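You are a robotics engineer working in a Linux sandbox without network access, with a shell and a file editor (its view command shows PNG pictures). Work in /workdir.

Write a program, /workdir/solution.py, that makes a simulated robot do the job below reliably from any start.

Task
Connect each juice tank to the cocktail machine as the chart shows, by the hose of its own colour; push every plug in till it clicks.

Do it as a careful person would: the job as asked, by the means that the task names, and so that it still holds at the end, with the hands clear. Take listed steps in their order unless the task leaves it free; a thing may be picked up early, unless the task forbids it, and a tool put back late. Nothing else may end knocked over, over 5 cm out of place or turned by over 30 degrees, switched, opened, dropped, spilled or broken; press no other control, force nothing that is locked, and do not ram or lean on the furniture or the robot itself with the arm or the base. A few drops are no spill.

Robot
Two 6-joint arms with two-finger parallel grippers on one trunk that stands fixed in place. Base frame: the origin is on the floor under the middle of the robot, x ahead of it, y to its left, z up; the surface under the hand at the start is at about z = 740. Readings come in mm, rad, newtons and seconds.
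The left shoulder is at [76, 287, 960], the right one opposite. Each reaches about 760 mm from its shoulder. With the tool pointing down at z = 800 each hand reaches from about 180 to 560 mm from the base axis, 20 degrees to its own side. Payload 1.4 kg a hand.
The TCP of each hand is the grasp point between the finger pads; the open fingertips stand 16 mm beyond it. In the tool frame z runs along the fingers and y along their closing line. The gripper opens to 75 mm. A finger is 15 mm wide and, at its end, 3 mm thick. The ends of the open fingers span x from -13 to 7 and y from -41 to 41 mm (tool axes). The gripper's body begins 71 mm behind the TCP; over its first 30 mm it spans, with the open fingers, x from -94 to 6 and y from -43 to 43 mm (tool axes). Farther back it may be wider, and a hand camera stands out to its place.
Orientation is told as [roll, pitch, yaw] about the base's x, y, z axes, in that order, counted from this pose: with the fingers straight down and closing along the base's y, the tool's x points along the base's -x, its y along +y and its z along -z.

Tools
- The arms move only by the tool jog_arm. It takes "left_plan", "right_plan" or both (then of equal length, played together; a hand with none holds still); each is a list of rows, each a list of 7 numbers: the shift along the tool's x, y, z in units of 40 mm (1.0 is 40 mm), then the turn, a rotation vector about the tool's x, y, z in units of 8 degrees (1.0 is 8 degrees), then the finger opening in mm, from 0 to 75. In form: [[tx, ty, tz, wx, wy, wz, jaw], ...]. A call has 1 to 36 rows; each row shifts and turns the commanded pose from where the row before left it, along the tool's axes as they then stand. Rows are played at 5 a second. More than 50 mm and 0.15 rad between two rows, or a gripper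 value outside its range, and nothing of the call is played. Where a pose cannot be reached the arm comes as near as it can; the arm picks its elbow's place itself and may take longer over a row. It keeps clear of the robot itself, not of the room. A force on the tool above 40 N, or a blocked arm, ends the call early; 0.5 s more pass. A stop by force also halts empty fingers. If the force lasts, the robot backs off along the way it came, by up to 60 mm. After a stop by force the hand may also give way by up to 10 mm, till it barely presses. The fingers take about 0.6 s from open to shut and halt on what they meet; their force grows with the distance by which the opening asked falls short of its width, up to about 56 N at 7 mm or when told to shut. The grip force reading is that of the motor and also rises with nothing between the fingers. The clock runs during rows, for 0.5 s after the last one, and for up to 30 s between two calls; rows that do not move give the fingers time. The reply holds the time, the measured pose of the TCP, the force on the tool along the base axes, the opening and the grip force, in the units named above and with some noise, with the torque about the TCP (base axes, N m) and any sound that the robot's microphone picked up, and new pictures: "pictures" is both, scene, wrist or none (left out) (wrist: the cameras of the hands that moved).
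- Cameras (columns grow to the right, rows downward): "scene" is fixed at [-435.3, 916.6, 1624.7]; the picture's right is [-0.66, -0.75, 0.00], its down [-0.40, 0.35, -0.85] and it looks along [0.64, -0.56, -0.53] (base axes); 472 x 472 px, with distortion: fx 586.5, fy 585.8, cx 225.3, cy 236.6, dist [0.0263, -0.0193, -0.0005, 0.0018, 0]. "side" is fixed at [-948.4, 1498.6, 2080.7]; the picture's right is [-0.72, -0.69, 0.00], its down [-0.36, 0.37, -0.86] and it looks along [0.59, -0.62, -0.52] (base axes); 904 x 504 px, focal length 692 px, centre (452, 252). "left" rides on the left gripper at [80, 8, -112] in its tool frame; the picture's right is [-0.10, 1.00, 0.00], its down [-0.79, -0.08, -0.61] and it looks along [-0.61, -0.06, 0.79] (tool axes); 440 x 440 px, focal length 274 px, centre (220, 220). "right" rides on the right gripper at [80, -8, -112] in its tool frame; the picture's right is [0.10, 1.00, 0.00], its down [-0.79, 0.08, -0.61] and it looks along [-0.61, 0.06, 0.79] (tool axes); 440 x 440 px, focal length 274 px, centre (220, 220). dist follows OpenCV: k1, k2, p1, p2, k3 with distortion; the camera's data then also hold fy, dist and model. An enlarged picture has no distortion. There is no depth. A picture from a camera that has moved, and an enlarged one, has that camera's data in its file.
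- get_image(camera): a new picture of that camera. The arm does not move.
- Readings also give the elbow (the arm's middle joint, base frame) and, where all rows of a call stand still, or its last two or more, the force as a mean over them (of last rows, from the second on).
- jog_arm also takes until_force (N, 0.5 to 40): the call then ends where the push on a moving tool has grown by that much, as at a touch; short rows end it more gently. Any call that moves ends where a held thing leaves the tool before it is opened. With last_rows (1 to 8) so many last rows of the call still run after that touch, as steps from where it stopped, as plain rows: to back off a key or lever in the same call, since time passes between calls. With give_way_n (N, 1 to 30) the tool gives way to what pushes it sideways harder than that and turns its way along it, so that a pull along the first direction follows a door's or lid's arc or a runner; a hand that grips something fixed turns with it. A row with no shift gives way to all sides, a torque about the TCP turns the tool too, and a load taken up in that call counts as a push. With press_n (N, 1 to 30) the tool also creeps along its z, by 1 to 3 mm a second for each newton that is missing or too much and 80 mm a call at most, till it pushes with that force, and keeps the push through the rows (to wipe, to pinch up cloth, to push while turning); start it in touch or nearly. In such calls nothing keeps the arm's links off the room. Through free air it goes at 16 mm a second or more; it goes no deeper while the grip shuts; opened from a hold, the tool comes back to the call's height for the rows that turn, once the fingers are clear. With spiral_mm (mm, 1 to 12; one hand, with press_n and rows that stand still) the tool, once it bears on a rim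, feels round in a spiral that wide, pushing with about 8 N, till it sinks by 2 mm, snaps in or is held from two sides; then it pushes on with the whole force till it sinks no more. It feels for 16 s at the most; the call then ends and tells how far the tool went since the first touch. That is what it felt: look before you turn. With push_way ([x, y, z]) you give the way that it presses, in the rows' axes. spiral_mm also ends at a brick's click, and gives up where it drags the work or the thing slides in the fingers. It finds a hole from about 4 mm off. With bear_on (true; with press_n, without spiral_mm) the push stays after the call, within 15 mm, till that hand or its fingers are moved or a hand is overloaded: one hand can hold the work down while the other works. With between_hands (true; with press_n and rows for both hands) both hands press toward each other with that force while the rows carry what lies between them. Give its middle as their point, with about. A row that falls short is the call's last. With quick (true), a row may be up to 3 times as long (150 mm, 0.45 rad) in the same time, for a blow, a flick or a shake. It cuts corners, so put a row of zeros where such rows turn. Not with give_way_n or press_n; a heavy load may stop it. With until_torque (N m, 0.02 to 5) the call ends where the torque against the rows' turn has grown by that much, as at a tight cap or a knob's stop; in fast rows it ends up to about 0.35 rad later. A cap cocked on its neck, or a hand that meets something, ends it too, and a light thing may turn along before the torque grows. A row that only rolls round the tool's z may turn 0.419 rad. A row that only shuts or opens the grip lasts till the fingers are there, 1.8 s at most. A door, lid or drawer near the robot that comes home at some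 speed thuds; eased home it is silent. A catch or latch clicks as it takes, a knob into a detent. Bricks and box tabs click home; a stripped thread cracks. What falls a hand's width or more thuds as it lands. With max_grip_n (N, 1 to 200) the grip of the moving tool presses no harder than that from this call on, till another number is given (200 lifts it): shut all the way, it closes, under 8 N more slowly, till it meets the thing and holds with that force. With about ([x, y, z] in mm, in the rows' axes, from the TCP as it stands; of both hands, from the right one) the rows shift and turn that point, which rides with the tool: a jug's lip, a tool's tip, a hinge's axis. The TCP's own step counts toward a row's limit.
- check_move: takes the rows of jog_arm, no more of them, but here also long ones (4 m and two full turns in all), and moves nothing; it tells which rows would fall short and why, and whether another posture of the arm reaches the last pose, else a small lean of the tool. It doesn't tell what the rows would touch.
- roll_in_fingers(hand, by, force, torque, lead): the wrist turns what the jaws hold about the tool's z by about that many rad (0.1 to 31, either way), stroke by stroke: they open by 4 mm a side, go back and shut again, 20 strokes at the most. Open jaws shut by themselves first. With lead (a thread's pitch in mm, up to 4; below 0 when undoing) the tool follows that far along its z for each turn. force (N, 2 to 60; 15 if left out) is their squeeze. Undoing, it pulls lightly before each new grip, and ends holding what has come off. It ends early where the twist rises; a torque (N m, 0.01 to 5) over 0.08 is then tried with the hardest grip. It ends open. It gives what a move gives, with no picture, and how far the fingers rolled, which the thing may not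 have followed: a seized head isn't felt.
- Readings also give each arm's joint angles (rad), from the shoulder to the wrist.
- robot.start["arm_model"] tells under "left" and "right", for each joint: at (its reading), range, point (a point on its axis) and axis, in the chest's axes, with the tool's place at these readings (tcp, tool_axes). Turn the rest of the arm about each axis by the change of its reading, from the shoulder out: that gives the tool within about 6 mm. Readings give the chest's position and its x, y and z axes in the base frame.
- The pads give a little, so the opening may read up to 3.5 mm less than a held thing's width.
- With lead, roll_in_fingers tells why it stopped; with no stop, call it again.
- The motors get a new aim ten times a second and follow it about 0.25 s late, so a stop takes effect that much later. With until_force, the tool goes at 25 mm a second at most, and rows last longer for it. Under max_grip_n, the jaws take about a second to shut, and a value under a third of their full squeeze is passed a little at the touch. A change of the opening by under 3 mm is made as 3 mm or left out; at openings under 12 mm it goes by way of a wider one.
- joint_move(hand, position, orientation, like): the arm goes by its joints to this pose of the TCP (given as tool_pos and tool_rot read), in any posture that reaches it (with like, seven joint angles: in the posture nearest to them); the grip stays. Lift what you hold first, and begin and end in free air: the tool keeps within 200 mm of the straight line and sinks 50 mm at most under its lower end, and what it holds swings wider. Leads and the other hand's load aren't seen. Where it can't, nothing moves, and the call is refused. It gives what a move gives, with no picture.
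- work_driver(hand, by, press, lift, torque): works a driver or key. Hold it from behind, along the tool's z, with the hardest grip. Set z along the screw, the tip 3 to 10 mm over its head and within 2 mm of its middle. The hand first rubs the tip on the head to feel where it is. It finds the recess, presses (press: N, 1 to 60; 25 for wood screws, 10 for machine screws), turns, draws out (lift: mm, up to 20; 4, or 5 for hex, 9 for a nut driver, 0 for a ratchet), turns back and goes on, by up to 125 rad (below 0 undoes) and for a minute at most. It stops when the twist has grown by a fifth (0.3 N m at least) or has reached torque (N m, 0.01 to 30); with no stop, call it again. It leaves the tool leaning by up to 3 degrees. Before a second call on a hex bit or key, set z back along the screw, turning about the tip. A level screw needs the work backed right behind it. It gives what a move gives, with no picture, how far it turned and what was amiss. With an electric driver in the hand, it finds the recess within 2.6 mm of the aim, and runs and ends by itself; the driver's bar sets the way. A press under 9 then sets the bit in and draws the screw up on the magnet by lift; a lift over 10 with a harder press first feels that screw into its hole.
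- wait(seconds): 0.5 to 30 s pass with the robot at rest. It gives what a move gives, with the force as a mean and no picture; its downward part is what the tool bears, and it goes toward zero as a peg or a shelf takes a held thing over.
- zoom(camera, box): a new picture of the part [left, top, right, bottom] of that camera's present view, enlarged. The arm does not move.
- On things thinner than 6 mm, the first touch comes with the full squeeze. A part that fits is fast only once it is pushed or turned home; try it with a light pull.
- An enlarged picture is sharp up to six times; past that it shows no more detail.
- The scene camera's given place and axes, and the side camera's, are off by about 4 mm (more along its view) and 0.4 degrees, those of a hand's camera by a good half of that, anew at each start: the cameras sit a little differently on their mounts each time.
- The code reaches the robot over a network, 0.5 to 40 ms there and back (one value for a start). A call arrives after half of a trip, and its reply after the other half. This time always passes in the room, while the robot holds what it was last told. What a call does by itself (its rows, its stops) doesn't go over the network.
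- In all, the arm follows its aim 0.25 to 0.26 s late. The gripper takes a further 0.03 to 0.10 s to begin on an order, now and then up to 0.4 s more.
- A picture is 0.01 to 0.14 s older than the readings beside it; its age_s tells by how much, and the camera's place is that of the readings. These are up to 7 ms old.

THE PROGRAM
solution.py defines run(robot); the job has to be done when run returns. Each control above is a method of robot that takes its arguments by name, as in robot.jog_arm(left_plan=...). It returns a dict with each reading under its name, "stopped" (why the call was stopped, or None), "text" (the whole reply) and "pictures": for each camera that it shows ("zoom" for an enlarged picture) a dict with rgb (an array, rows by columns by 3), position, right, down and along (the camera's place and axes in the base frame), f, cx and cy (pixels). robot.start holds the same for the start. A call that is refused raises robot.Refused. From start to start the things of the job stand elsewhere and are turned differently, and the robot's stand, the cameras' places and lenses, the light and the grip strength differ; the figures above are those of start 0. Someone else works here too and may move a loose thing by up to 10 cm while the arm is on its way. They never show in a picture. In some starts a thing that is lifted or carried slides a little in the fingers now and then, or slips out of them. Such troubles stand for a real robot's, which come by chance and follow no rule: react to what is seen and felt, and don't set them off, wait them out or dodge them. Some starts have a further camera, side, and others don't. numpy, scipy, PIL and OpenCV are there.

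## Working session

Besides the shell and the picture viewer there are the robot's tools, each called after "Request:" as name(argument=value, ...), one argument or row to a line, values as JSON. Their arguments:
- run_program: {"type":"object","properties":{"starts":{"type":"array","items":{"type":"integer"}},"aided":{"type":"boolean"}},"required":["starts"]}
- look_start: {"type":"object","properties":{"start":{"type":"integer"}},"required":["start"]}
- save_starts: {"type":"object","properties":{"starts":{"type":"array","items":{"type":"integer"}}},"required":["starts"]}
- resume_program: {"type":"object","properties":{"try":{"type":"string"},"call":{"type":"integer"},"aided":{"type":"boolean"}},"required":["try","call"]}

Start 0 reads:
t: 0.0
left_tool_pos: [249.0, 114.8, 1029.2]
left_tool_rot: [0.004, -0.006, -0.01]
left_contact_force: [-0.6, 0.0, -1.5]
left_torque: [-0.01, 0.04, 0.0]
left_opening: 75.0
left_gripper_force: 0.0
left_joint angles: [0.677, 0.112, 0.0, 1.51, 1.517, 1.578, 0.667]
left_elbow: [98.1, 269.1, 1221.9]
right_tool_pos: [300.6, -142.1, 987.6]
right_tool_rot: [0.01, 0.0, 0.007]
right_contact_force: [0.0, 0.6, 1.1]
right_torque: [-0.02, -0.03, -0.01]
right_opening: 75.0
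right_gripper_force: 0.1
right_joint angles: [0.503, 0.201, 0.0, 1.574, 1.361, 1.562, 0.496]
right_elbow: [123.0, -265.0, 1218.9]
chest position: [0.1, 0.2, 959.9]
chest axes: [[1.0, -0.0003, 0.0], [0.0003, 1.0, 0.0], [0.0, 0.0, 1.0]]
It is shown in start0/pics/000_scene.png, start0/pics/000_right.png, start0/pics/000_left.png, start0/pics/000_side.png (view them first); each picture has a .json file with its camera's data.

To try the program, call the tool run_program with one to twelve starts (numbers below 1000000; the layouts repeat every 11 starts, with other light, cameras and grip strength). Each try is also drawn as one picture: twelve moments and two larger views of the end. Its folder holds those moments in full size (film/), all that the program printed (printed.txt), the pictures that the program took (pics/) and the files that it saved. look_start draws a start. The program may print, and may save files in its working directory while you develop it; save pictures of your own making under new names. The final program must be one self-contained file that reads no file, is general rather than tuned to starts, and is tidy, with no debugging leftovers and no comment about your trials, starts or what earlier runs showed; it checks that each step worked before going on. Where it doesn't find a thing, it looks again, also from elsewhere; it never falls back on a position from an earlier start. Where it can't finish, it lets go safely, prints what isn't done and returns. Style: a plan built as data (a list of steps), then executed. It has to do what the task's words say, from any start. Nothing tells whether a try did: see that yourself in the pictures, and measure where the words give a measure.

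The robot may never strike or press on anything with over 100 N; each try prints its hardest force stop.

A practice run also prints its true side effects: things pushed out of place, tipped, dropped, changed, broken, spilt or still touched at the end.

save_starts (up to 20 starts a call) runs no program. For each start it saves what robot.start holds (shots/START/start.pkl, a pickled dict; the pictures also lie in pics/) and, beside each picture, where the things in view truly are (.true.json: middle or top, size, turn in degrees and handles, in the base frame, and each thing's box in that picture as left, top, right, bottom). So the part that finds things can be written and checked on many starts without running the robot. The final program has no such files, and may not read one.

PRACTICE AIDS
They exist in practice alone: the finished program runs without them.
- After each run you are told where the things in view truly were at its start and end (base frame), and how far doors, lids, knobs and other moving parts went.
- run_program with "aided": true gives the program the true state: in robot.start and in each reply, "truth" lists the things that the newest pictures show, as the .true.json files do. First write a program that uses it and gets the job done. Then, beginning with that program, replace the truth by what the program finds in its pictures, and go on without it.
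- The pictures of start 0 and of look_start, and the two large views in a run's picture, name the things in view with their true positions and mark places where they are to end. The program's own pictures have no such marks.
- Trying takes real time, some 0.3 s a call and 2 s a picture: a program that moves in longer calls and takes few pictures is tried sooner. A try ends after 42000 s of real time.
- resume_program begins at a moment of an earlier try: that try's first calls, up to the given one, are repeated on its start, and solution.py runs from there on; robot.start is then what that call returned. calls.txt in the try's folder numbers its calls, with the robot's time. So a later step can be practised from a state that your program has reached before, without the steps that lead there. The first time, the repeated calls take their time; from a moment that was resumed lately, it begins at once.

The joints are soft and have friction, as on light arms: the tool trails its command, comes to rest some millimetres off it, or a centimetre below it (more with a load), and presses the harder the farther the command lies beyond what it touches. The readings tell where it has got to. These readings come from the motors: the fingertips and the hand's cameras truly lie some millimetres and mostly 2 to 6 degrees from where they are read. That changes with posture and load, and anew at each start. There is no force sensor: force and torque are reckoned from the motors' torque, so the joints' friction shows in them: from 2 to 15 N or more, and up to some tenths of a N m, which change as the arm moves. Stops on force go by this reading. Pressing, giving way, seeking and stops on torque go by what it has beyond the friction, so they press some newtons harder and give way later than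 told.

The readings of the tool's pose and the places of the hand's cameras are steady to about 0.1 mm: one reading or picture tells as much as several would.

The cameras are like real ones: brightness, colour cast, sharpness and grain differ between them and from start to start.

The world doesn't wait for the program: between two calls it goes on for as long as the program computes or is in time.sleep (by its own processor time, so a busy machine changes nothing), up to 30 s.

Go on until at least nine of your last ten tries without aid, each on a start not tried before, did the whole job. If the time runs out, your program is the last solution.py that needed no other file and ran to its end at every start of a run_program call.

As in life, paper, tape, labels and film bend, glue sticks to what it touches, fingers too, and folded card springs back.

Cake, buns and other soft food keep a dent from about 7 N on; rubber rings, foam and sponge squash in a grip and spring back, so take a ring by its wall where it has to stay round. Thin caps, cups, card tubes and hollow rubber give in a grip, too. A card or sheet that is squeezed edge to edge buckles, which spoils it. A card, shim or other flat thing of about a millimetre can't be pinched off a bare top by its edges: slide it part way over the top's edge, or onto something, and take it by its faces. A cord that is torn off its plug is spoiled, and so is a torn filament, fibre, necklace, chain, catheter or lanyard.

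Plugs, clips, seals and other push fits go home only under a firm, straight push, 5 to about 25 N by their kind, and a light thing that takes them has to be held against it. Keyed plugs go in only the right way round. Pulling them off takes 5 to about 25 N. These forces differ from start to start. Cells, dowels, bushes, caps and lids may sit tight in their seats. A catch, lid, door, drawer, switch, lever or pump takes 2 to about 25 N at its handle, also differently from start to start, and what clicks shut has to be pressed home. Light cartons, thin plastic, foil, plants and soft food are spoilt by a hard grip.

```bash
cd /workdir; ls -laR . | head -50; cat start0/pics/*.json; nproc; free -g; python3 -c "import sys, numpy, scipy, cv2; print(sys.version, numpy.__version__, scipy.__version__, cv2.__version__)"
```

```text
.:
total 16
drwxr-xr-x  4 agent agent 4096 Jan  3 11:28 .
drwxr-xr-x 22 root  root  4096 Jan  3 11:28 ..
drwxr-xr-x  2 agent agent 4096 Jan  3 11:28 pics
drwxr-xr-x  3 agent agent 4096 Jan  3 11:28 start0

./pics:
total 8
drwxr-xr-x 2 agent agent 4096 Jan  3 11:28 .
drwxr-xr-x 4 agent agent 4096 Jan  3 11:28 ..

./start0:
total 12
drwxr-xr-x 3 agent agent 4096 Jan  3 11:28 .
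drwxr-xr-x 4 agent agent 4096 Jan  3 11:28 ..
drwxr-xr-x 2 agent agent 4096 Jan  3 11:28 pics

./start0/pics:
total 1560
drwxr-xr-x 2 agent agent   4096 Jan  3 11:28 .
drwxr-xr-x 3 agent agent   4096 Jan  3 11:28 ..
-rw-r--r-- 1 agent agent    195 Jan  1  1970 000_left.json
-rw-r--r-- 1 agent agent 257686 Jan  1  1970 000_left.png
-rw-r--r-- 1 agent agent    195 Jan  1  1970 000_right.json
-rw-r--r-- 1 agent agent 289048 Jan  1  1970 000_right.png
-rw-r--r-- 1 agent agent    277 Jan  1  1970 000_scene.json
-rw-r--r-- 1 agent agent 321542 Jan  1  1970 000_scene.png
-rw-r--r-- 1 agent agent    199 Jan  1  1970 000_side.json
-rw-r--r-- 1 agent agent 696835 Jan  1  1970 000_side.png
{"position": [167.4, 122.5, 1141.0], "right": [0.1094, 0.994, 0.004], "down": [0.7816, -0.0886, 0.6174], "along": [0.6141, -0.0644, -0.7866], "f": 273.8, "cx": 220.0, "cy": 220.0, "age_s": 0.045}{"position": [221.4, -150.0, 1100.0], "right": [-0.1042, 0.9945, 0.0109], "down": [0.7865, 0.0757, 0.6129], "along": [0.6087, 0.0725, -0.79], "f": 273.8, "cx": 220.0, "cy": 220.0, "age_s": 0.017}{"position": [-435.3, 916.6, 1624.7], "right": [-0.6617, -0.7498, 0.0], "down": [-0.3964, 0.3498, -0.8488], "along": [0.6364, -0.5616, -0.5287], "f": 586.5, "cx": 225.3, "cy": 236.6, "fy": 585.8, "dist": [0.0263, -0.0193, -0.0005, 0.0018, 0], "model": "radial", "age_s": 0.045}{"position": [-948.4, 1498.6, 2080.7], "right": [-0.7246, -0.6891, 0.0], "down": [-0.3565, 0.3749, -0.8558], "along": [0.5898, -0.6201, -0.5173], "f": 692.4, "cx": 452.0, "cy": 252.0, "age_s": 0.016}2
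               total        used        free      shared  buff/cache   available
Mem:               3           0           3           0           0           3
Swap:              0           0           0
3.13.15 (main, Aug  5 2026, 12:25:43) [GCC 15.3.0] 2.3.5 1.16.1 4.12.0
```

View /workdir/start0/pics/000_scene.png

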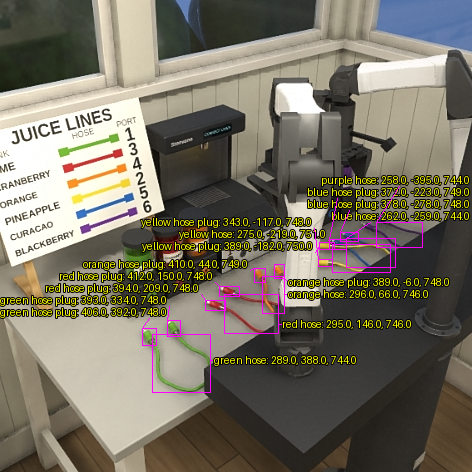

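View /workdir/start0/pics/000_right.png

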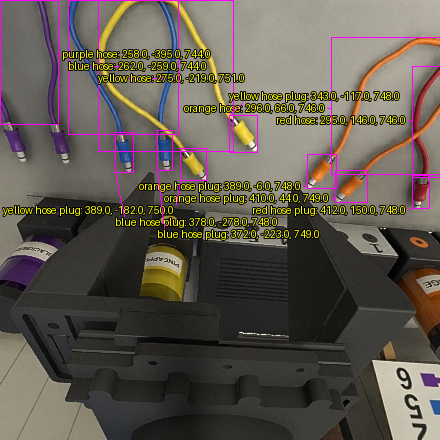

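View /workdir/start0/pics/000_left.png

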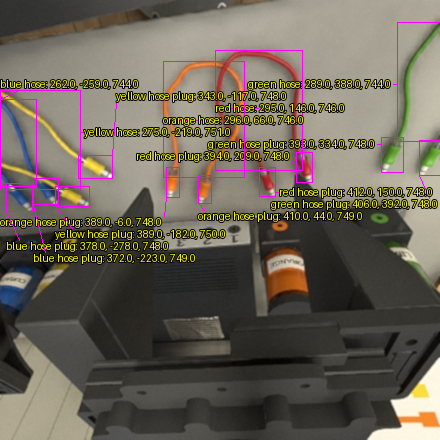

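View /workdir/start0/pics/000_side.png

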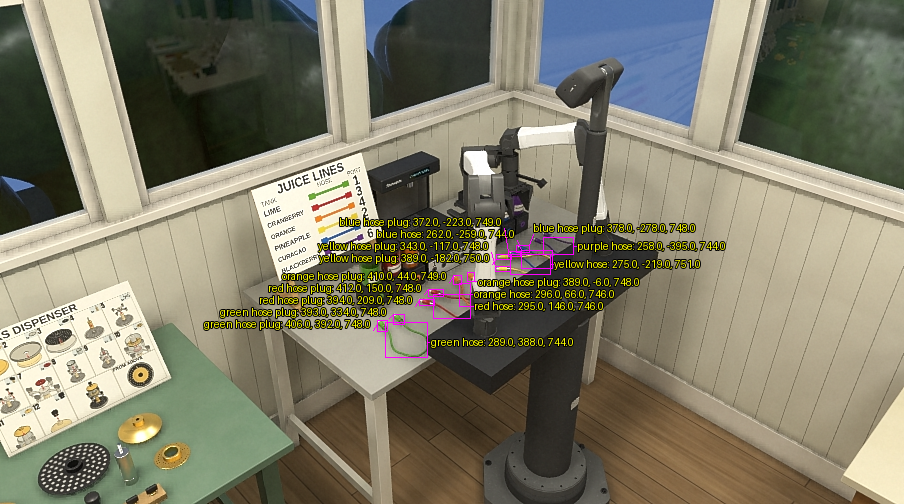

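Request:
save_starts(
  starts=[0,1,2,3,4,5,6,7,8,9,10,11,12,13,14,15,16,17,18,19],
)

```text
shots/0: start.pkl, pics/000_scene.true.json, pics/000_right.true.json, pics/000_left.true.json, pics/000_side.true.json
shots/1: start.pkl, pics/000_scene.true.json, pics/000_right.true.json, pics/000_left.true.json, pics/000_side.true.json
shots/2: start.pkl, pics/000_scene.true.json, pics/000_right.true.json, pics/000_left.true.json, pics/000_side.true.json
shots/3: start.pkl, pics/000_scene.true.json, pics/000_right.true.json, pics/000_left.true.json, pics/000_side.true.json
shots/4: start.pkl, pics/000_scene.true.json, pics/000_right.true.json, pics/000_left.true.json, pics/000_side.true.json
shots/5: start.pkl, pics/000_scene.true.json, pics/000_right.true.json, pics/000_left.true.json, pics/000_side.true.json
shots/6: start.pkl, pics/000_scene.true.json, pics/000_right.true.json, pics/000_left.true.json, pics/000_side.true.json
shots/7: start.pkl, pics/000_scene.true.json, pics/000_right.true.json, pics/000_left.true.json, pics/000_side.true.json
shots/8: start.pkl, pics/000_scene.true.json, pics/000_right.true.json, pics/000_left.true.json, pics/000_side.true.json
shots/9: start.pkl, pics/000_scene.true.json, pics/000_right.true.json, pics/000_left.true.json, pics/000_side.true.json
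shots/10: start.pkl, pics/000_scene.true.json, pics/000_right.true.json, pics/000_left.true.json, pics/000_side.true.json
shots/11: start.pkl, pics/000_scene.true.json, pics/000_right.true.json, pics/000_left.true.json, pics/000_side.true.json
shots/12: start.pkl, pics/000_scene.true.json, pics/000_right.true.json, pics/000_left.true.json, pics/000_side.true.json
shots/13: start.pkl, pics/000_scene.true.json, pics/000_right.true.json, pics/000_left.true.json, pics/000_side.true.json
shots/14: start.pkl, pics/000_scene.true.json, pics/000_right.true.json, pics/000_left.true.json, pics/000_side.true.json
shots/15: start.pkl, pics/000_scene.true.json, pics/000_right.true.json, pics/000_left.true.json, pics/000_side.true.json
shots/16: start.pkl, pics/000_scene.true.json, pics/000_right.true.json, pics/000_left.true.json, pics/000_side.true.json
shots/17: start.pkl, pics/000_scene.true.json, pics/000_right.true.json, pics/000_left.true.json, pics/000_side.true.json
shots/18: start.pkl, pics/000_scene.true.json, pics/000_right.true.json, pics/000_left.true.json, pics/000_side.true.json
shots/19: start.pkl, pics/000_scene.true.json, pics/000_right.true.json, pics/000_left.true.json, pics/000_side.true.json
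```

```bash
cd /workdir; ls shots/0 shots/0/pics; cat shots/0/pics/000_side.true.json; python3 -c "
import pickle
s=pickle.load(open('shots/0/start.pkl','rb'))
for k,v in s.items():
    if k=='pictures':
        for c,p in v.items(): print(c,{a:(b if a!='rgb' else b.shape) for a,b in p.items()})
    else: print(k,repr(v))
"
```

```text
shots/0:
pics
start.pkl

shots/0/pics:
000_left.json
000_left.png
000_left.true.json
000_right.json
000_right.png
000_right.true.json
000_scene.json
000_scene.png
000_scene.true.json
000_side.json
000_side.png
000_side.true.json
{"time_s": 0.0, "things": [{"name": "green hose", "centre": [289.0, 388.0, 744.0], "corners": [[368.0, 339.0, 748.0], [381.0, 398.0, 748.0], [230.0, 424.0, 743.0], [226.0, 366.0, 743.0]], "top_z": 748.0, "box": [385, 322, 427, 357]}, {"name": "green hose plug", "centre": [406.0, 392.0, 748.0], "size": [17.0, 17.0, 52.0], "yaw": -103.0, "tilt": 90, "foot_top_z": [740.0, 757.0], "box": [377, 320, 387, 331]}, {"name": "green hose plug", "centre": [393.0, 334.0, 748.0], "size": [17.0, 17.0, 52.0], "yaw": -103.0, "tilt": 90, "foot_top_z": [740.0, 757.0], "box": [393, 314, 404, 324]}, {"name": "red hose", "centre": [295.0, 146.0, 746.0], "corners": [[245.0, 100.0, 749.0], [387.0, 143.0, 748.0], [370.0, 201.0, 748.0], [232.0, 162.0, 747.0]], "top_z": 750.0, "box": [433, 294, 470, 318]}, {"name": "red hose plug", "centre": [394.0, 209.0, 748.0], "size": [17.0, 17.0, 52.0], "yaw": -72.0, "tilt": 90, "foot_top_z": [740.0, 757.0], "box": [419, 299, 434, 305]}, {"name": "red hose plug", "centre": [412.0, 150.0, 748.0], "size": [17.0, 17.0, 52.0], "yaw": -74.0, "tilt": 90, "foot_top_z": [740.0, 757.0], "box": [428, 289, 443, 296]}, {"name": "orange hose", "centre": [296.0, 66.0, 746.0], "corners": [[366.0, 5.0, 748.0], [386.0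, 55.0, 750.0], [251.0, 120.0, 745.0], [231.0, 58.0, 743.0]], "top_z": 750.0, "box": [459, 283, 470, 306]}, {"name": "orange hose plug", "centre": [410.0, 44.0, 749.0], "size": [17.0, 17.0, 52.0], "yaw": -115.0, "tilt": 88, "foot_top_z": [738.0, 760.0], "box": [453, 275, 461, 284]}, {"name": "orange hose plug", "centre": [389.0, -6.0, 748.0], "size": [17.0, 17.0, 52.0], "yaw": -114.0, "tilt": 90, "foot_top_z": [740.0, 757.0], "box": [467, 272, 474, 281]}, {"name": "yellow hose", "centre": [275.0, -219.0, 751.0], "corners": [[258.0, -284.0, 756.0], [368.0, -197.0, 753.0], [323.0, -134.0, 748.0], [209.0, -208.0, 748.0]], "top_z": 757.0, "box": [510, 254, 550, 274]}, {"name": "yellow hose plug", "centre": [389.0, -182.0, 750.0], "size": [17.0, 17.0, 52.0], "yaw": -55.0, "tilt": 83, "foot_top_z": [737.0, 762.0], "box": [496, 254, 511, 259]}, {"name": "yellow hose plug", "centre": [343.0, -117.0, 748.0], "size": [17.0, 17.0, 52.0], "yaw": -49.0, "tilt": 90, "foot_top_z": [739.0, 758.0], "box": [495, 266, 510, 271]}, {"name": "blue hose", "centre": [262.0, -259.0, 744.0], "corners": [[228.0, -315.0, 743.0], [353.0, -280.0, 748.0], [346.0, -224.0, 748.0], [202.0, -230.0, 743.0]], "top_z": 748.0, "box": [521, 250, 552, 268]}, {"name": "blue hose plug", "centre": [378.0, -278.0, 748.0], "size": [17.0, 17.0, 52.0], "yaw": -84.0, "tilt": 90, "foot_top_z": [740.0, 757.0], "box": [516, 245, 529, 252]}, {"name": "blue hose plug", "centre": [372.0, -223.0, 749.0], "size": [17.0, 17.0, 52.0], "yaw": -86.0, "tilt": 90, "foot_top_z": [740.0, 757.0], "box": [508, 251, 520, 256]}, {"name": "purple hose", "centre": [258.0, -395.0, 744.0], "corners": [[207.0, -437.0, 743.0], [346.0, -422.0, 748.0], [345.0, -362.0, 748.0], [210.0, -347.0, 743.0]], "top_z": 748.0, "box": [543, 237, 573, 254]}]}stopped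 None
text 't: 0.0\nleft_tool_pos: [249.0, 114.8, 1029.2]\nleft_tool_rot: [0.004, -0.006, -0.01]\nleft_contact_force: [-0.6, 0.0, -1.5]\nleft_torque: [-0.01, 0.04, 0.0]\nleft_opening: 75.0\nleft_gripper_force: 0.0\nleft_joint angles: [0.677, 0.112, 0.0, 1.51, 1.517, 1.578, 0.667]\nleft_elbow: [98.1, 269.1, 1221.9]\nright_tool_pos: [300.6, -142.1, 987.6]\nright_tool_rot: [0.01, 0.0, 0.007]\nright_contact_force: [0.0, 0.6, 1.1]\nright_torque: [-0.02, -0.03, -0.01]\nright_opening: 75.0\nright_gripper_force: 0.1\nright_joint angles: [0.503, 0.201, 0.0, 1.574, 1.361, 1.562, 0.496]\nright_elbow: [123.0, -265.0, 1218.9]\nchest position: [0.1, 0.2, 959.9]\nchest axes: [[1.0, -0.0003, 0.0], [0.0003, 1.0, 0.0], [0.0, 0.0, 1.0]]'
t 0.0
left_tool_pos [249.0, 114.8, 1029.2]
left_tool_rot [0.004, -0.006, -0.01]
left_contact_force [-0.6, 0.0, -1.5]
left_torque [-0.01, 0.04, 0.0]
left_opening 75.0
left_gripper_force 0.0
left_joint angles [0.677, 0.112, 0.0, 1.51, 1.517, 1.578, 0.667]
left_elbow [98.1, 269.1, 1221.9]
right_tool_pos [300.6, -142.1, 987.6]
right_tool_rot [0.01, 0.0, 0.007]
right_contact_force [0.0, 0.6, 1.1]
right_torque [-0.02, -0.03, -0.01]
right_opening 75.0
right_gripper_force 0.1
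right_joint angles [0.503, 0.201, 0.0, 1.574, 1.361, 1.562, 0.496]
right_elbow [123.0, -265.0, 1218.9]
chest position [0.1, 0.2, 959.9]
chest axes [[1.0, -0.0003, 0.0], [0.0003, 1.0, 0.0], [0.0, 0.0, 1.0]]
scene {'position': array([-435.3,  916.6, 1624.7]), 'right': array([-0.6617, -0.7498,  0.    ]), 'down': array([-0.3964,  0.3498, -0.8488]), 'along': array([ 0.6364, -0.5616, -0.5287]), 'f': 586.5, 'cx': 225.3, 'cy': 236.6, 'fy': 585.8, 'dist': array([ 0.0263, -0.0193, -0.0005,  0.0018,  0.    ]), 'model': 'radial', 'age_s': 0.045, 'rgb': (472, 472, 3)}
right {'position': array([ 221.4, -150. , 1100. ]), 'right': array([-0.1042,  0.9945,  0.0109]), 'down': array([0.7865, 0.0757, 0.6129]), 'along': array([ 0.6087,  0.0725, -0.79  ]), 'f': 273.8, 'cx': 220.0, 'cy': 220.0, 'age_s': 0.017, 'rgb': (440, 440, 3)}
left {'position': array([ 167.4,  122.5, 1141. ]), 'right': array([0.1094, 0.994 , 0.004 ]), 'down': array([ 0.7816, -0.0886,  0.6174]), 'along': array([ 0.6141, -0.0644, -0.7866]), 'f': 273.8, 'cx': 220.0, 'cy': 220.0, 'age_s': 0.045, 'rgb': (440, 440, 3)}
side {'position': array([-948.4, 1498.6, 2080.7]), 'right': array([-0.7246, -0.6891,  0.    ]), 'down': array([-0.3565,  0.3749, -0.8558]), 'along': array([ 0.5898, -0.6201, -0.5173]), 'f': 692.4, 'cx': 452.0, 'cy': 252.0, 'age_s': 0.016, 'rgb': (504, 904, 3)}
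arm_model {'left': {'at': [0.67684, 0.11083, 0.0, 1.51041, 1.51634, 1.57778, 0.66602], 'range': [[-2.58309, 3.01942], [-1.53589, 2.05949], [0.0, 0.0], [0.03491, 3.05433], [-1.53589, 1.53589], [0.03491, 3.10669], [-2.05949, 2.05949]], 'point': [[60.0, 300.0, -40.9], [75.6, 287.5, 0.0], [75.6, 287.5, 0.0], [98.3, 269.2, 262.4], [291.5, 114.0, 309.9], [322.5, 89.1, 236.1], [292.0, 114.0, 200.6]], 'axis': [[0.0, 0.0, -1.0], [0.6263, 0.7796, 0.0], [0.0, 0.0, 0.0], [0.6263, 0.7796, 0.0], [0.6263, 0.7796, 0.0], [0.7796, -0.6263, 0.0039], [-0.0074, -0.003, 1.0]], 'slides': [False, False, False, False, False, False, False], 'tcp': [248.9, 114.8, 69.3], 'tool_axes': [[-0.9999, 0.0108, -0.0074], [0.0108, 0.9999, 0.0031], [0.0074, 0.003, -1.0]]}, 'right': {'at': [0.50283, 0.19984, 0.0, 1.57411, 1.36205, 1.56137, 0.4948], 'range': [[-2.58309, 3.01942], [-1.53589, 2.05949], [0.0, 0.0], [0.03491, 3.05433], [-1.53589, 1.53589], [0.03491, 3.10669], [-2.05949, 2.05949]], 'point': [[60.0, -300.0, -40.9], [77.5, -290.3, 0.0], [77.5, -290.3, 0.0], [123.5, -265.1, 258.7], [344.3, -143.6, 268.1], [379.3, -124.4, 194.3], [344.7, -143.0, 158.8]], 'axis': [[0.0, 0.0, 1.0], [-0.4819, 0.8762, 0.0], [0.0, 0.0, 0.0], [-0.4819, 0.8762, 0.0], [-0.4819, 0.8762, 0.0], [-0.8762, -0.4819, -0.0055], [0.0003, 0.0108, -0.9999]], 'slides': [False, False, False, False, False, False, False], 'tcp': [300.7, -142.0, 27.8], 'tool_axes': [[-1.0, -0.008, -0.0004], [-0.008, 0.9999, 0.0108], [0.0003, 0.0108, -0.9999]]}}
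```

```bash
cd /workdir; mkdir -p tmp; python3 -c "
import pickle, numpy as np, cv2
for cam in ['scene','left','right']:
    ims=[]
    for i in range(12):
        s=pickle.load(open(f'shots/{i}/start.pkl','rb'))
        print(i,list(s['pictures']), s['left_tool_pos'], s['right_tool_pos'],s['pictures']['scene']['position'], s['pictures']['scene']['rgb'].shape, s['pictures']['scene']['f']) if cam=='scene' else None
        im=cv2.resize(s['pictures'][cam]['rgb'],(472,472))
        cv2.putText(im,str(i),(5,25),0,1,(255,0,0),2)
        ims.append(im)
    g=np.vstack([np.hstack(ims[r*4:r*4+4]) for r in range(3)])
    cv2.imwrite(f'tmp/all_{cam}.png',g[...,::-1])
"
```

```text
0 ['scene', 'right', 'left', 'side'] [249.0, 114.8, 1029.2] [300.6, -142.1, 987.6] [-435.3  916.6 1624.7] (472, 472, 3) 586.5
1 ['scene', 'right', 'left', 'side'] [262.6, 460.1, 986.0] [313.4, -113.1, 988.0] [-844.8 1558.9 2111.5] (472, 472, 3) 649.8
2 ['scene', 'right', 'left', 'side'] [306.5, 128.6, 987.9] [309.0, -126.0, 987.7] [ 513.9  779.  1637.3] (472, 472, 3) 441.1
3 ['scene', 'right', 'left', 'side'] [301.7, 139.0, 988.2] [262.2, -80.8, 987.0] [ 106.9 1212.4 1653.7] (472, 472, 3) 612.1
4 ['scene', 'right', 'left', 'side'] [356.4, 223.8, 987.8] [269.0, -449.0, 983.8] [ -27.5  836.4 1505.7] (472, 472, 3) 370.3
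5 ['scene', 'right', 'left', 'side'] [260.9, 83.0, 988.5] [238.5, -132.4, 1032.0] [ 239.3  888.3 1456.6] (472, 472, 3) 403.2
6 ['scene', 'right', 'left', 'side'] [293.0, 157.6, 987.3] [261.1, -79.9, 987.4] [  25.1  834.4 1506.4] (472, 472, 3) 372.1
7 ['scene', 'right', 'left', 'side'] [290.3, 164.3, 987.1] [257.0, -86.7, 988.2] [ 473.8 -524.5 1720.1] (472, 472, 3) 407.0
8 ['scene', 'right', 'left', 'side'] [299.7, 141.7, 988.4] [258.8, -84.0, 987.6] [ -26.6  780.6 1538.7] (472, 472, 3) 369.7
9 ['scene', 'right', 'left', 'side'] [259.7, 78.3, 989.2] [328.3, -218.7, 987.6] [ 506.2  834.6 1515.9] (472, 472, 3) 460.0
10 ['scene', 'right', 'left', 'side'] [296.0, 155.1, 1010.1] [266.3, -79.8, 1023.1] [-615.9 1712.2 2147.5] (472, 472, 3) 649.8
11 ['scene', 'right', 'left', 'side'] [316.5, 108.2, 988.0] [306.3, -129.0, 987.7] [ 176.5  823.2 1547.8] (472, 472, 3) 395.2
```

View /workdir/tmp/all_scene.png

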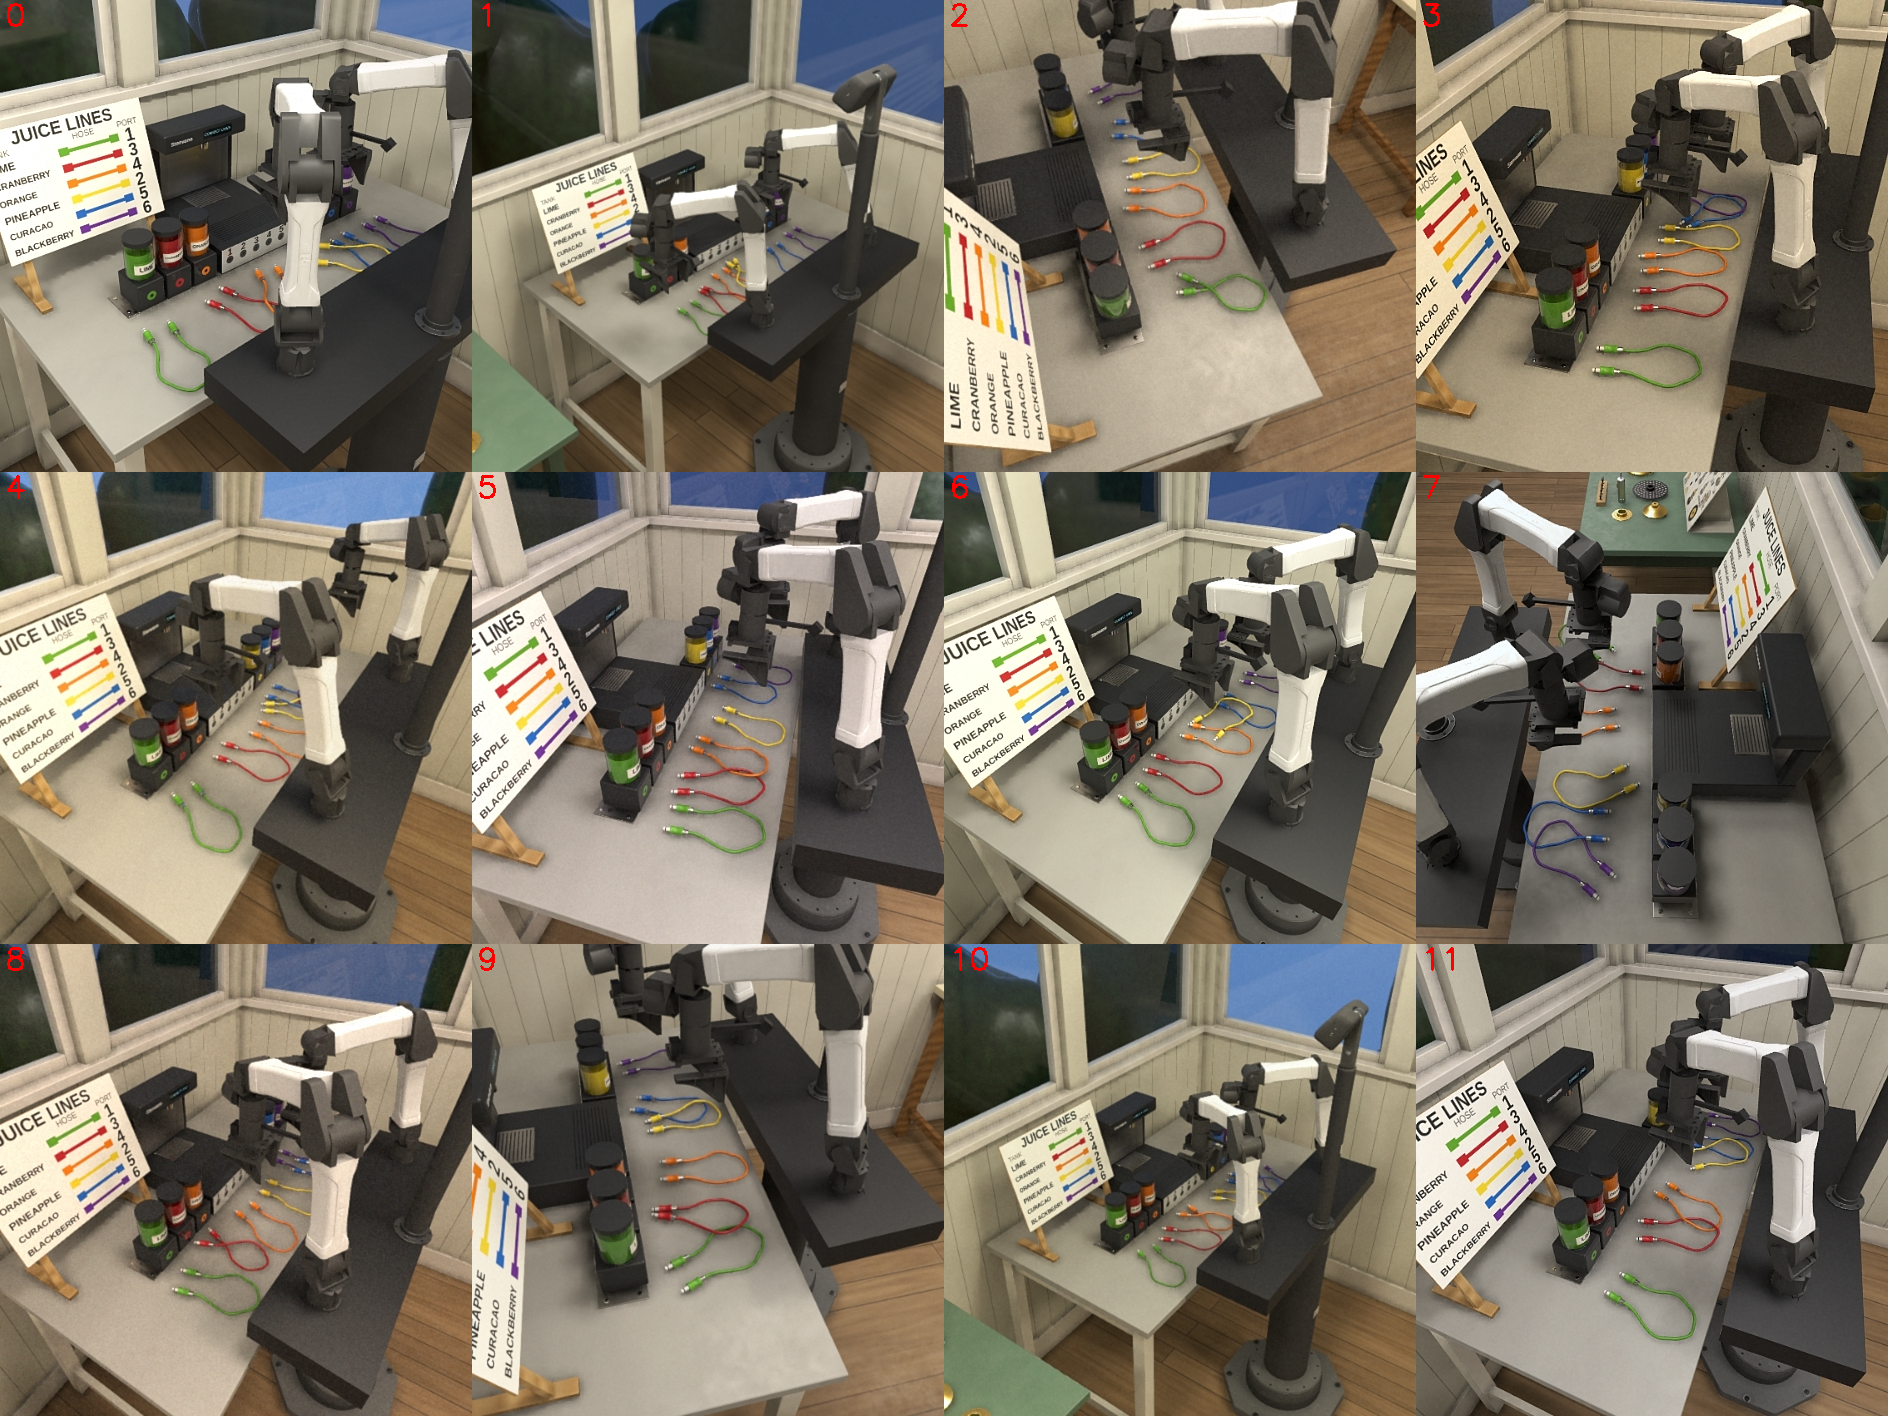

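View /workdir/tmp/all_left.png

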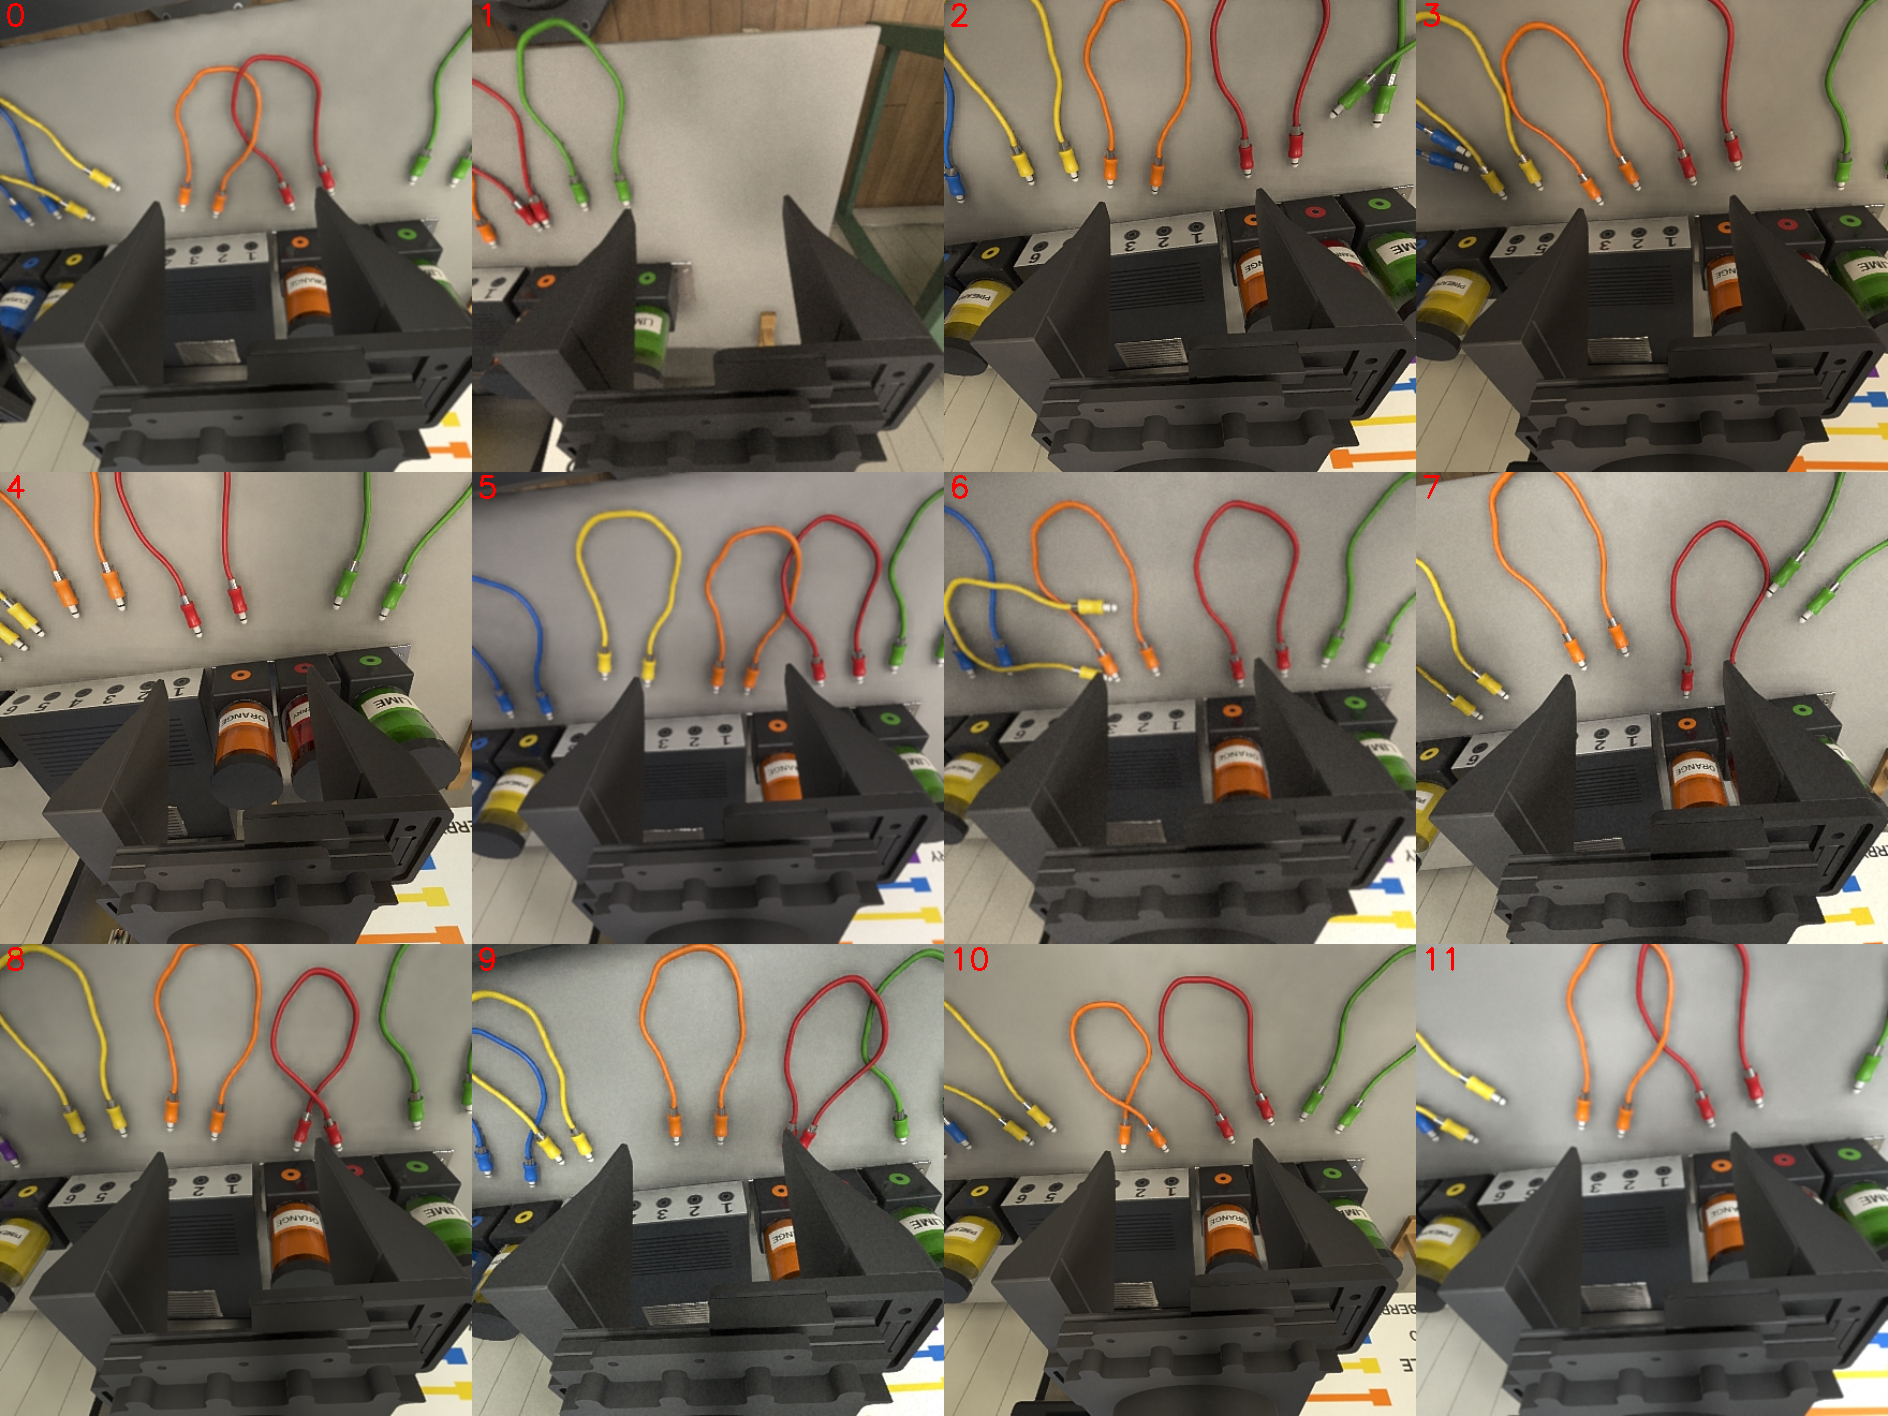

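```bash
cd /workdir; python3 -c "
import json,glob
for i in range(20):
    th={}
    for f in glob.glob(f'shots/{i}/pics/*.true.json'):
        for t in json.load(open(f))['things']:
            th[(t['name'],tuple(t['centre']))]=t
    print('start',i, set(k[0] for k in th if 'hose' not in k[0]))
    for c in 'green red orange yellow blue purple'.split():
        print('   ',c,[(t['centre'],t['yaw'],t['tilt']) for k,t in th.items() if k[0]==c+' hose plug'])
"; python3 -c "
import pickle,cv2,numpy as np
s=pickle.load(open('shots/4/start.pkl','rb'))
cv2.imwrite('tmp/a.png',cv2.resize(s['pictures']['left']['rgb'],None,fx=3,fy=3,interpolation=cv2.INTER_CUBIC)[...,::-1])
"; fc-list | head; pip list 2>/dev/null
```

```text
start 0 set()
    green [([406.0, 392.0, 748.0], -103.0, 90), ([393.0, 334.0, 748.0], -103.0, 90)]
    red [([394.0, 209.0, 748.0], -72.0, 90), ([412.0, 150.0, 748.0], -74.0, 90)]
    orange [([410.0, 44.0, 749.0], -115.0, 88), ([389.0, -6.0, 748.0], -114.0, 90)]
    yellow [([389.0, -182.0, 750.0], -55.0, 83), ([343.0, -117.0, 748.0], -49.0, 90)]
    blue [([378.0, -278.0, 748.0], -84.0, 90), ([372.0, -223.0, 749.0], -86.0, 90)]
    purple []
start 1 set()
    green [([368.0, 330.0, 748.0], -93.0, 90), ([365.0, 271.0, 748.0], -93.0, 90)]
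    red [([389.0, 204.0, 748.0], -92.0, 90), ([395.0, 182.0, 749.0], -76.0, 88)]
    orange [([419.0, 105.0, 748.0], -97.0, 90), ([415.0, 48.0, 748.0], -96.0, 90)]
    yellow [([429.0, -19.0, 749.0], 54.0, 88), ([428.0, 11.0, 750.0], 88.0, 96)]
    blue [([373.0, -221.0, 748.0], -106.0, 90), ([380.0, -168.0, 748.0], -111.0, 90)]
    purple []
start 2 set()
    green [([349.0, 350.0, 751.0], 85.0, 99), ([340.0, 314.0, 749.0], 47.0, 89)]
    red [([391.0, 261.0, 748.0], -86.0, 90), ([398.0, 201.0, 748.0], -84.0, 90)]
    orange [([407.0, 84.0, 748.0], -107.0, 90), ([390.0, 27.0, 748.0], -107.0, 90)]
    yellow [([370.0, -81.0, 748.0], -93.0, 90), ([373.0, -22.0, 748.0], -93.0, 90)]
    blue [([367.0, -242.0, 748.0], -108.0, 90), ([385.0, -185.0, 748.0], -108.0, 90)]
    purple []
start 3 set()
    green [([403.0, 420.0, 748.0], -79.0, 90), ([414.0, 361.0, 748.0], -79.0, 90)]
    red [([375.0, 221.0, 748.0], -72.0, 90), ([394.0, 164.0, 748.0], -72.0, 90)]
    orange [([397.0, 87.0, 748.0], -70.0, 90), ([418.0, 31.0, 748.0], -70.0, 90)]
    yellow [([398.0, -103.0, 748.0], -79.0, 90), ([387.0, -45.0, 748.0], -79.0, 90)]
    blue [([363.0, -153.0, 749.0], -28.0, 87), ([338.0, -136.0, 748.0], -43.0, 90)]
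    purple []
start 4 set()
    green [([394.0, 403.0, 748.0], -108.0, 90), ([375.0, 346.0, 748.0], -108.0, 90)]
    red [([381.0, 222.0, 748.0], -78.0, 90), ([393.0, 164.0, 748.0], -78.0, 90)]
    orange [([350.0, 79.0, 748.0], -87.0, 90), ([353.0, 20.0, 748.0], -87.0, 90)]
    yellow [([393.0, -80.0, 749.0], -58.0, 87), ([375.0, -44.0, 749.0], -65.0, 89)]
    blue [([414.0, -183.0, 749.0], -94.0, 83), ([402.0, -115.0, 750.0], -90.0, 82)]
    purple []
start 5 set()
    green [([400.0, 375.0, 748.0], -87.0, 90), ([402.0, 316.0, 748.0], -87.0, 90)]
    red [([413.0, 268.0, 748.0], -78.0, 90), ([412.0, 214.0, 749.0], -76.0, 87)]
    orange [([411.0, 119.0, 748.0], -108.0, 90), ([402.0, 73.0, 748.0], -105.0, 90)]
    yellow [([357.0, -78.0, 748.0], -110.0, 90), ([377.0, -21.0, 748.0], -110.0, 90)]
    blue [([403.0, -252.0, 748.0], -101.0, 90), ([415.0, -194.0, 748.0], -101.0, 90)]
    purple []
start 6 set()
    green [([421.0, 383.0, 748.0], -103.0, 90), ([407.0, 325.0, 748.0], -103.0, 90)]
    red [([418.0, 266.0, 748.0], -80.0, 90), ([429.0, 207.0, 748.0], -80.0, 90)]
    orange [([400.0, 90.0, 748.0], -78.0, 90), ([404.0, 32.0, 748.0], -76.0, 90)]
    yellow [([415.0, 6.0, 749.0], -23.0, 87), ([322.0, 36.0, 749.0], -9.0, 87)]
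    blue [([377.0, -171.0, 748.0], -98.0, 90), ([378.0, -111.0, 748.0], -98.0, 90)]
    purple []
start 7 set()
    green [([349.0, 373.0, 748.0], -129.0, 90), ([312.0, 328.0, 748.0], -129.0, 90)]
    red [([443.0, 272.0, 748.0], -96.0, 90), ([437.0, 213.0, 748.0], -96.0, 90)]
    orange [([362.0, 131.0, 748.0], -79.0, 90), ([373.0, 73.0, 748.0], -79.0, 90)]
    yellow [([436.0, -106.0, 748.0], -60.0, 90), ([406.0, -54.0, 748.0], -60.0, 90)]
    blue [([364.0, -236.0, 749.0], -92.0, 87), ([364.0, -169.0, 748.0], -88.0, 90)]
    purple []
start 8 set()
    green [([365.0, 404.0, 748.0], -71.0, 90), ([385.0, 347.0, 748.0], -71.0, 90)]
    red [([415.0, 252.0, 749.0], 116.0, 90), ([408.0, 209.0, 751.0], 75.0, 99)]
    orange [([391.0, 98.0, 748.0], -106.0, 90), ([375.0, 41.0, 748.0], -106.0, 90)]
    yellow [([385.0, -92.0, 748.0], -85.0, 90), ([381.0, -32.0, 748.0], -86.0, 90)]
    blue [([356.0, -257.0, 748.0], -80.0, 90), ([345.0, -198.0, 748.0], -80.0, 90)]
    purple []
start 9 set()
    green [([396.0, 375.0, 748.0], -71.0, 90), ([414.0, 318.0, 748.0], -73.0, 90)]
    red [([413.0, 192.0, 748.0], -117.0, 90), ([408.0, 171.0, 748.0], -100.0, 90)]
    orange [([370.0, 83.0, 748.0], -100.0, 90), ([360.0, 24.0, 748.0], -100.0, 90)]
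    yellow [([363.0, -151.0, 749.0], -81.0, 87), ([365.0, -106.0, 748.0], -88.0, 90)]
    blue [([367.0, -253.0, 748.0], -112.0, 90), ([396.0, -200.0, 748.0], -115.0, 90)]
    purple []
start 10 set()
    green [([416.0, 376.0, 748.0], -113.0, 90), ([392.0, 321.0, 748.0], -113.0, 90)]
    red [([395.0, 261.0, 748.0], -65.0, 90), ([421.0, 206.0, 748.0], -66.0, 90)]
    orange [([429.0, 106.0, 748.0], 117.0, 90), ([419.0, 58.0, 751.0], 75.0, 98)]
    yellow [([402.0, -98.0, 748.0], -56.0, 90), ([382.0, -55.0, 748.0], -60.0, 90)]
    blue [([411.0, -237.0, 749.0], -73.0, 91), ([397.0, -189.0, 748.0], -78.0, 90)]
    purple []
start 11 set()
    green [([406.0, 392.0, 748.0], -103.0, 90), ([393.0, 334.0, 748.0], -103.0, 90)]
    red [([394.0, 209.0, 748.0], -72.0, 90), ([412.0, 150.0, 748.0], -74.0, 90)]
    orange [([410.0, 44.0, 749.0], -115.0, 88), ([389.0, -6.0, 748.0], -114.0, 90)]
    yellow [([389.0, -182.0, 750.0], -55.0, 83), ([343.0, -117.0, 748.0], -49.0, 90)]
    blue [([378.0, -278.0, 748.0], -84.0, 90), ([372.0, -223.0, 749.0], -86.0, 90)]
    purple []
start 12 set()
    green [([368.0, 330.0, 748.0], -93.0, 90), ([365.0, 271.0, 748.0], -93.0, 90)]
    red [([389.0, 204.0, 748.0], -92.0, 90), ([395.0, 183.0, 749.0], -76.0, 88)]
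    orange [([419.0, 105.0, 748.0], -97.0, 90), ([415.0, 48.0, 748.0], -96.0, 90)]
    yellow [([428.0, -20.0, 749.0], 53.0, 88), ([428.0, 10.0, 750.0], 88.0, 96)]
    blue [([373.0, -221.0, 748.0], -106.0, 90), ([380.0, -168.0, 748.0], -111.0, 90)]
    purple []
start 13 set()
    green [([349.0, 350.0, 751.0], 85.0, 99), ([340.0, 314.0, 749.0], 47.0, 89)]
    red [([391.0, 261.0, 748.0], -86.0, 90), ([398.0, 201.0, 748.0], -84.0, 90)]
    orange [([407.0, 84.0, 748.0], -107.0, 90), ([390.0, 27.0, 748.0], -107.0, 90)]
    yellow [([370.0, -81.0, 748.0], -93.0, 90), ([373.0, -22.0, 748.0], -93.0, 90)]
    blue [([367.0, -242.0, 748.0], -108.0, 90), ([385.0, -185.0, 748.0], -108.0, 90)]
    purple []
start 14 set()
    green [([403.0, 420.0, 748.0], -79.0, 90), ([414.0, 361.0, 748.0], -79.0, 90)]
    red [([375.0, 221.0, 748.0], -72.0, 90), ([394.0, 164.0, 748.0], -72.0, 90)]
    orange [([397.0, 87.0, 748.0], -70.0, 90), ([418.0, 30.0, 748.0], -70.0, 90)]
    yellow [([398.0, -104.0, 748.0], -79.0, 90), ([387.0, -45.0, 748.0], -79.0, 90)]
    blue [([363.0, -153.0, 749.0], -28.0, 87), ([338.0, -136.0, 748.0], -43.0, 90)]
    purple []
start 15 set()
    green [([394.0, 403.0, 748.0], -108.0, 90), ([375.0, 346.0, 748.0], -108.0, 90)]
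    red [([381.0, 222.0, 748.0], -78.0, 90), ([393.0, 164.0, 748.0], -78.0, 90)]
    orange [([350.0, 79.0, 748.0], -87.0, 90), ([353.0, 20.0, 748.0], -87.0, 90)]
    yellow [([393.0, -80.0, 749.0], -58.0, 87), ([375.0, -44.0, 749.0], -65.0, 89)]
    blue [([414.0, -183.0, 749.0], -94.0, 83), ([402.0, -115.0, 750.0], -90.0, 82)]
    purple []
start 16 set()
    green [([400.0, 375.0, 748.0], -87.0, 90), ([402.0, 316.0, 748.0], -87.0, 90)]
    red [([413.0, 269.0, 748.0], -78.0, 90), ([413.0, 216.0, 749.0], -75.0, 87)]
    orange [([412.0, 118.0, 748.0], -109.0, 90), ([402.0, 74.0, 748.0], -104.0, 90)]
    yellow [([357.0, -78.0, 748.0], -110.0, 90), ([377.0, -21.0, 748.0], -110.0, 90)]
    blue [([403.0, -252.0, 748.0], -101.0, 90), ([415.0, -194.0, 748.0], -101.0, 90)]
    purple []
start 17 set()
    green [([421.0, 383.0, 748.0], -103.0, 90), ([408.0, 325.0, 748.0], -103.0, 90)]
    red [([418.0, 265.0, 748.0], -80.0, 90), ([429.0, 207.0, 748.0], -80.0, 90)]
    orange [([400.0, 90.0, 748.0], -78.0, 90), ([404.0, 31.0, 748.0], -76.0, 90)]
    yellow [([415.0, 5.0, 749.0], -23.0, 87), ([322.0, 36.0, 749.0], -9.0, 87)]
    blue [([377.0, -171.0, 748.0], -98.0, 90), ([378.0, -111.0, 748.0], -98.0, 90)]
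    purple []
start 18 set()
    green [([350.0, 373.0, 748.0], -129.0, 90), ([312.0, 328.0, 748.0], -129.0, 90)]
    red [([443.0, 272.0, 748.0], -96.0, 90), ([437.0, 213.0, 748.0], -96.0, 90)]
    orange [([362.0, 131.0, 748.0], -79.0, 90), ([373.0, 73.0, 748.0], -79.0, 90)]
    yellow [([436.0, -106.0, 748.0], -60.0, 90), ([406.0, -54.0, 748.0], -60.0, 90)]
    blue [([364.0, -236.0, 749.0], -92.0, 87), ([364.0, -169.0, 748.0], -88.0, 90)]
    purple []
start 19 set()
    green [([365.0, 404.0, 748.0], -71.0, 90), ([385.0, 347.0, 748.0], -71.0, 90)]
    red [([414.0, 253.0, 749.0], 116.0, 90), ([408.0, 210.0, 751.0], 76.0, 99)]
    orange [([391.0, 98.0, 748.0], -106.0, 90), ([375.0, 41.0, 748.0], -106.0, 90)]
    yellow [([385.0, -92.0, 748.0], -85.0, 90), ([381.0, -32.0, 748.0], -86.0, 90)]
    blue [([356.0, -257.0, 748.0], -80.0, 90), ([345.0, -198.0, 748.0], -80.0, 90)]
    purple []bash: fc-list: command not found
```

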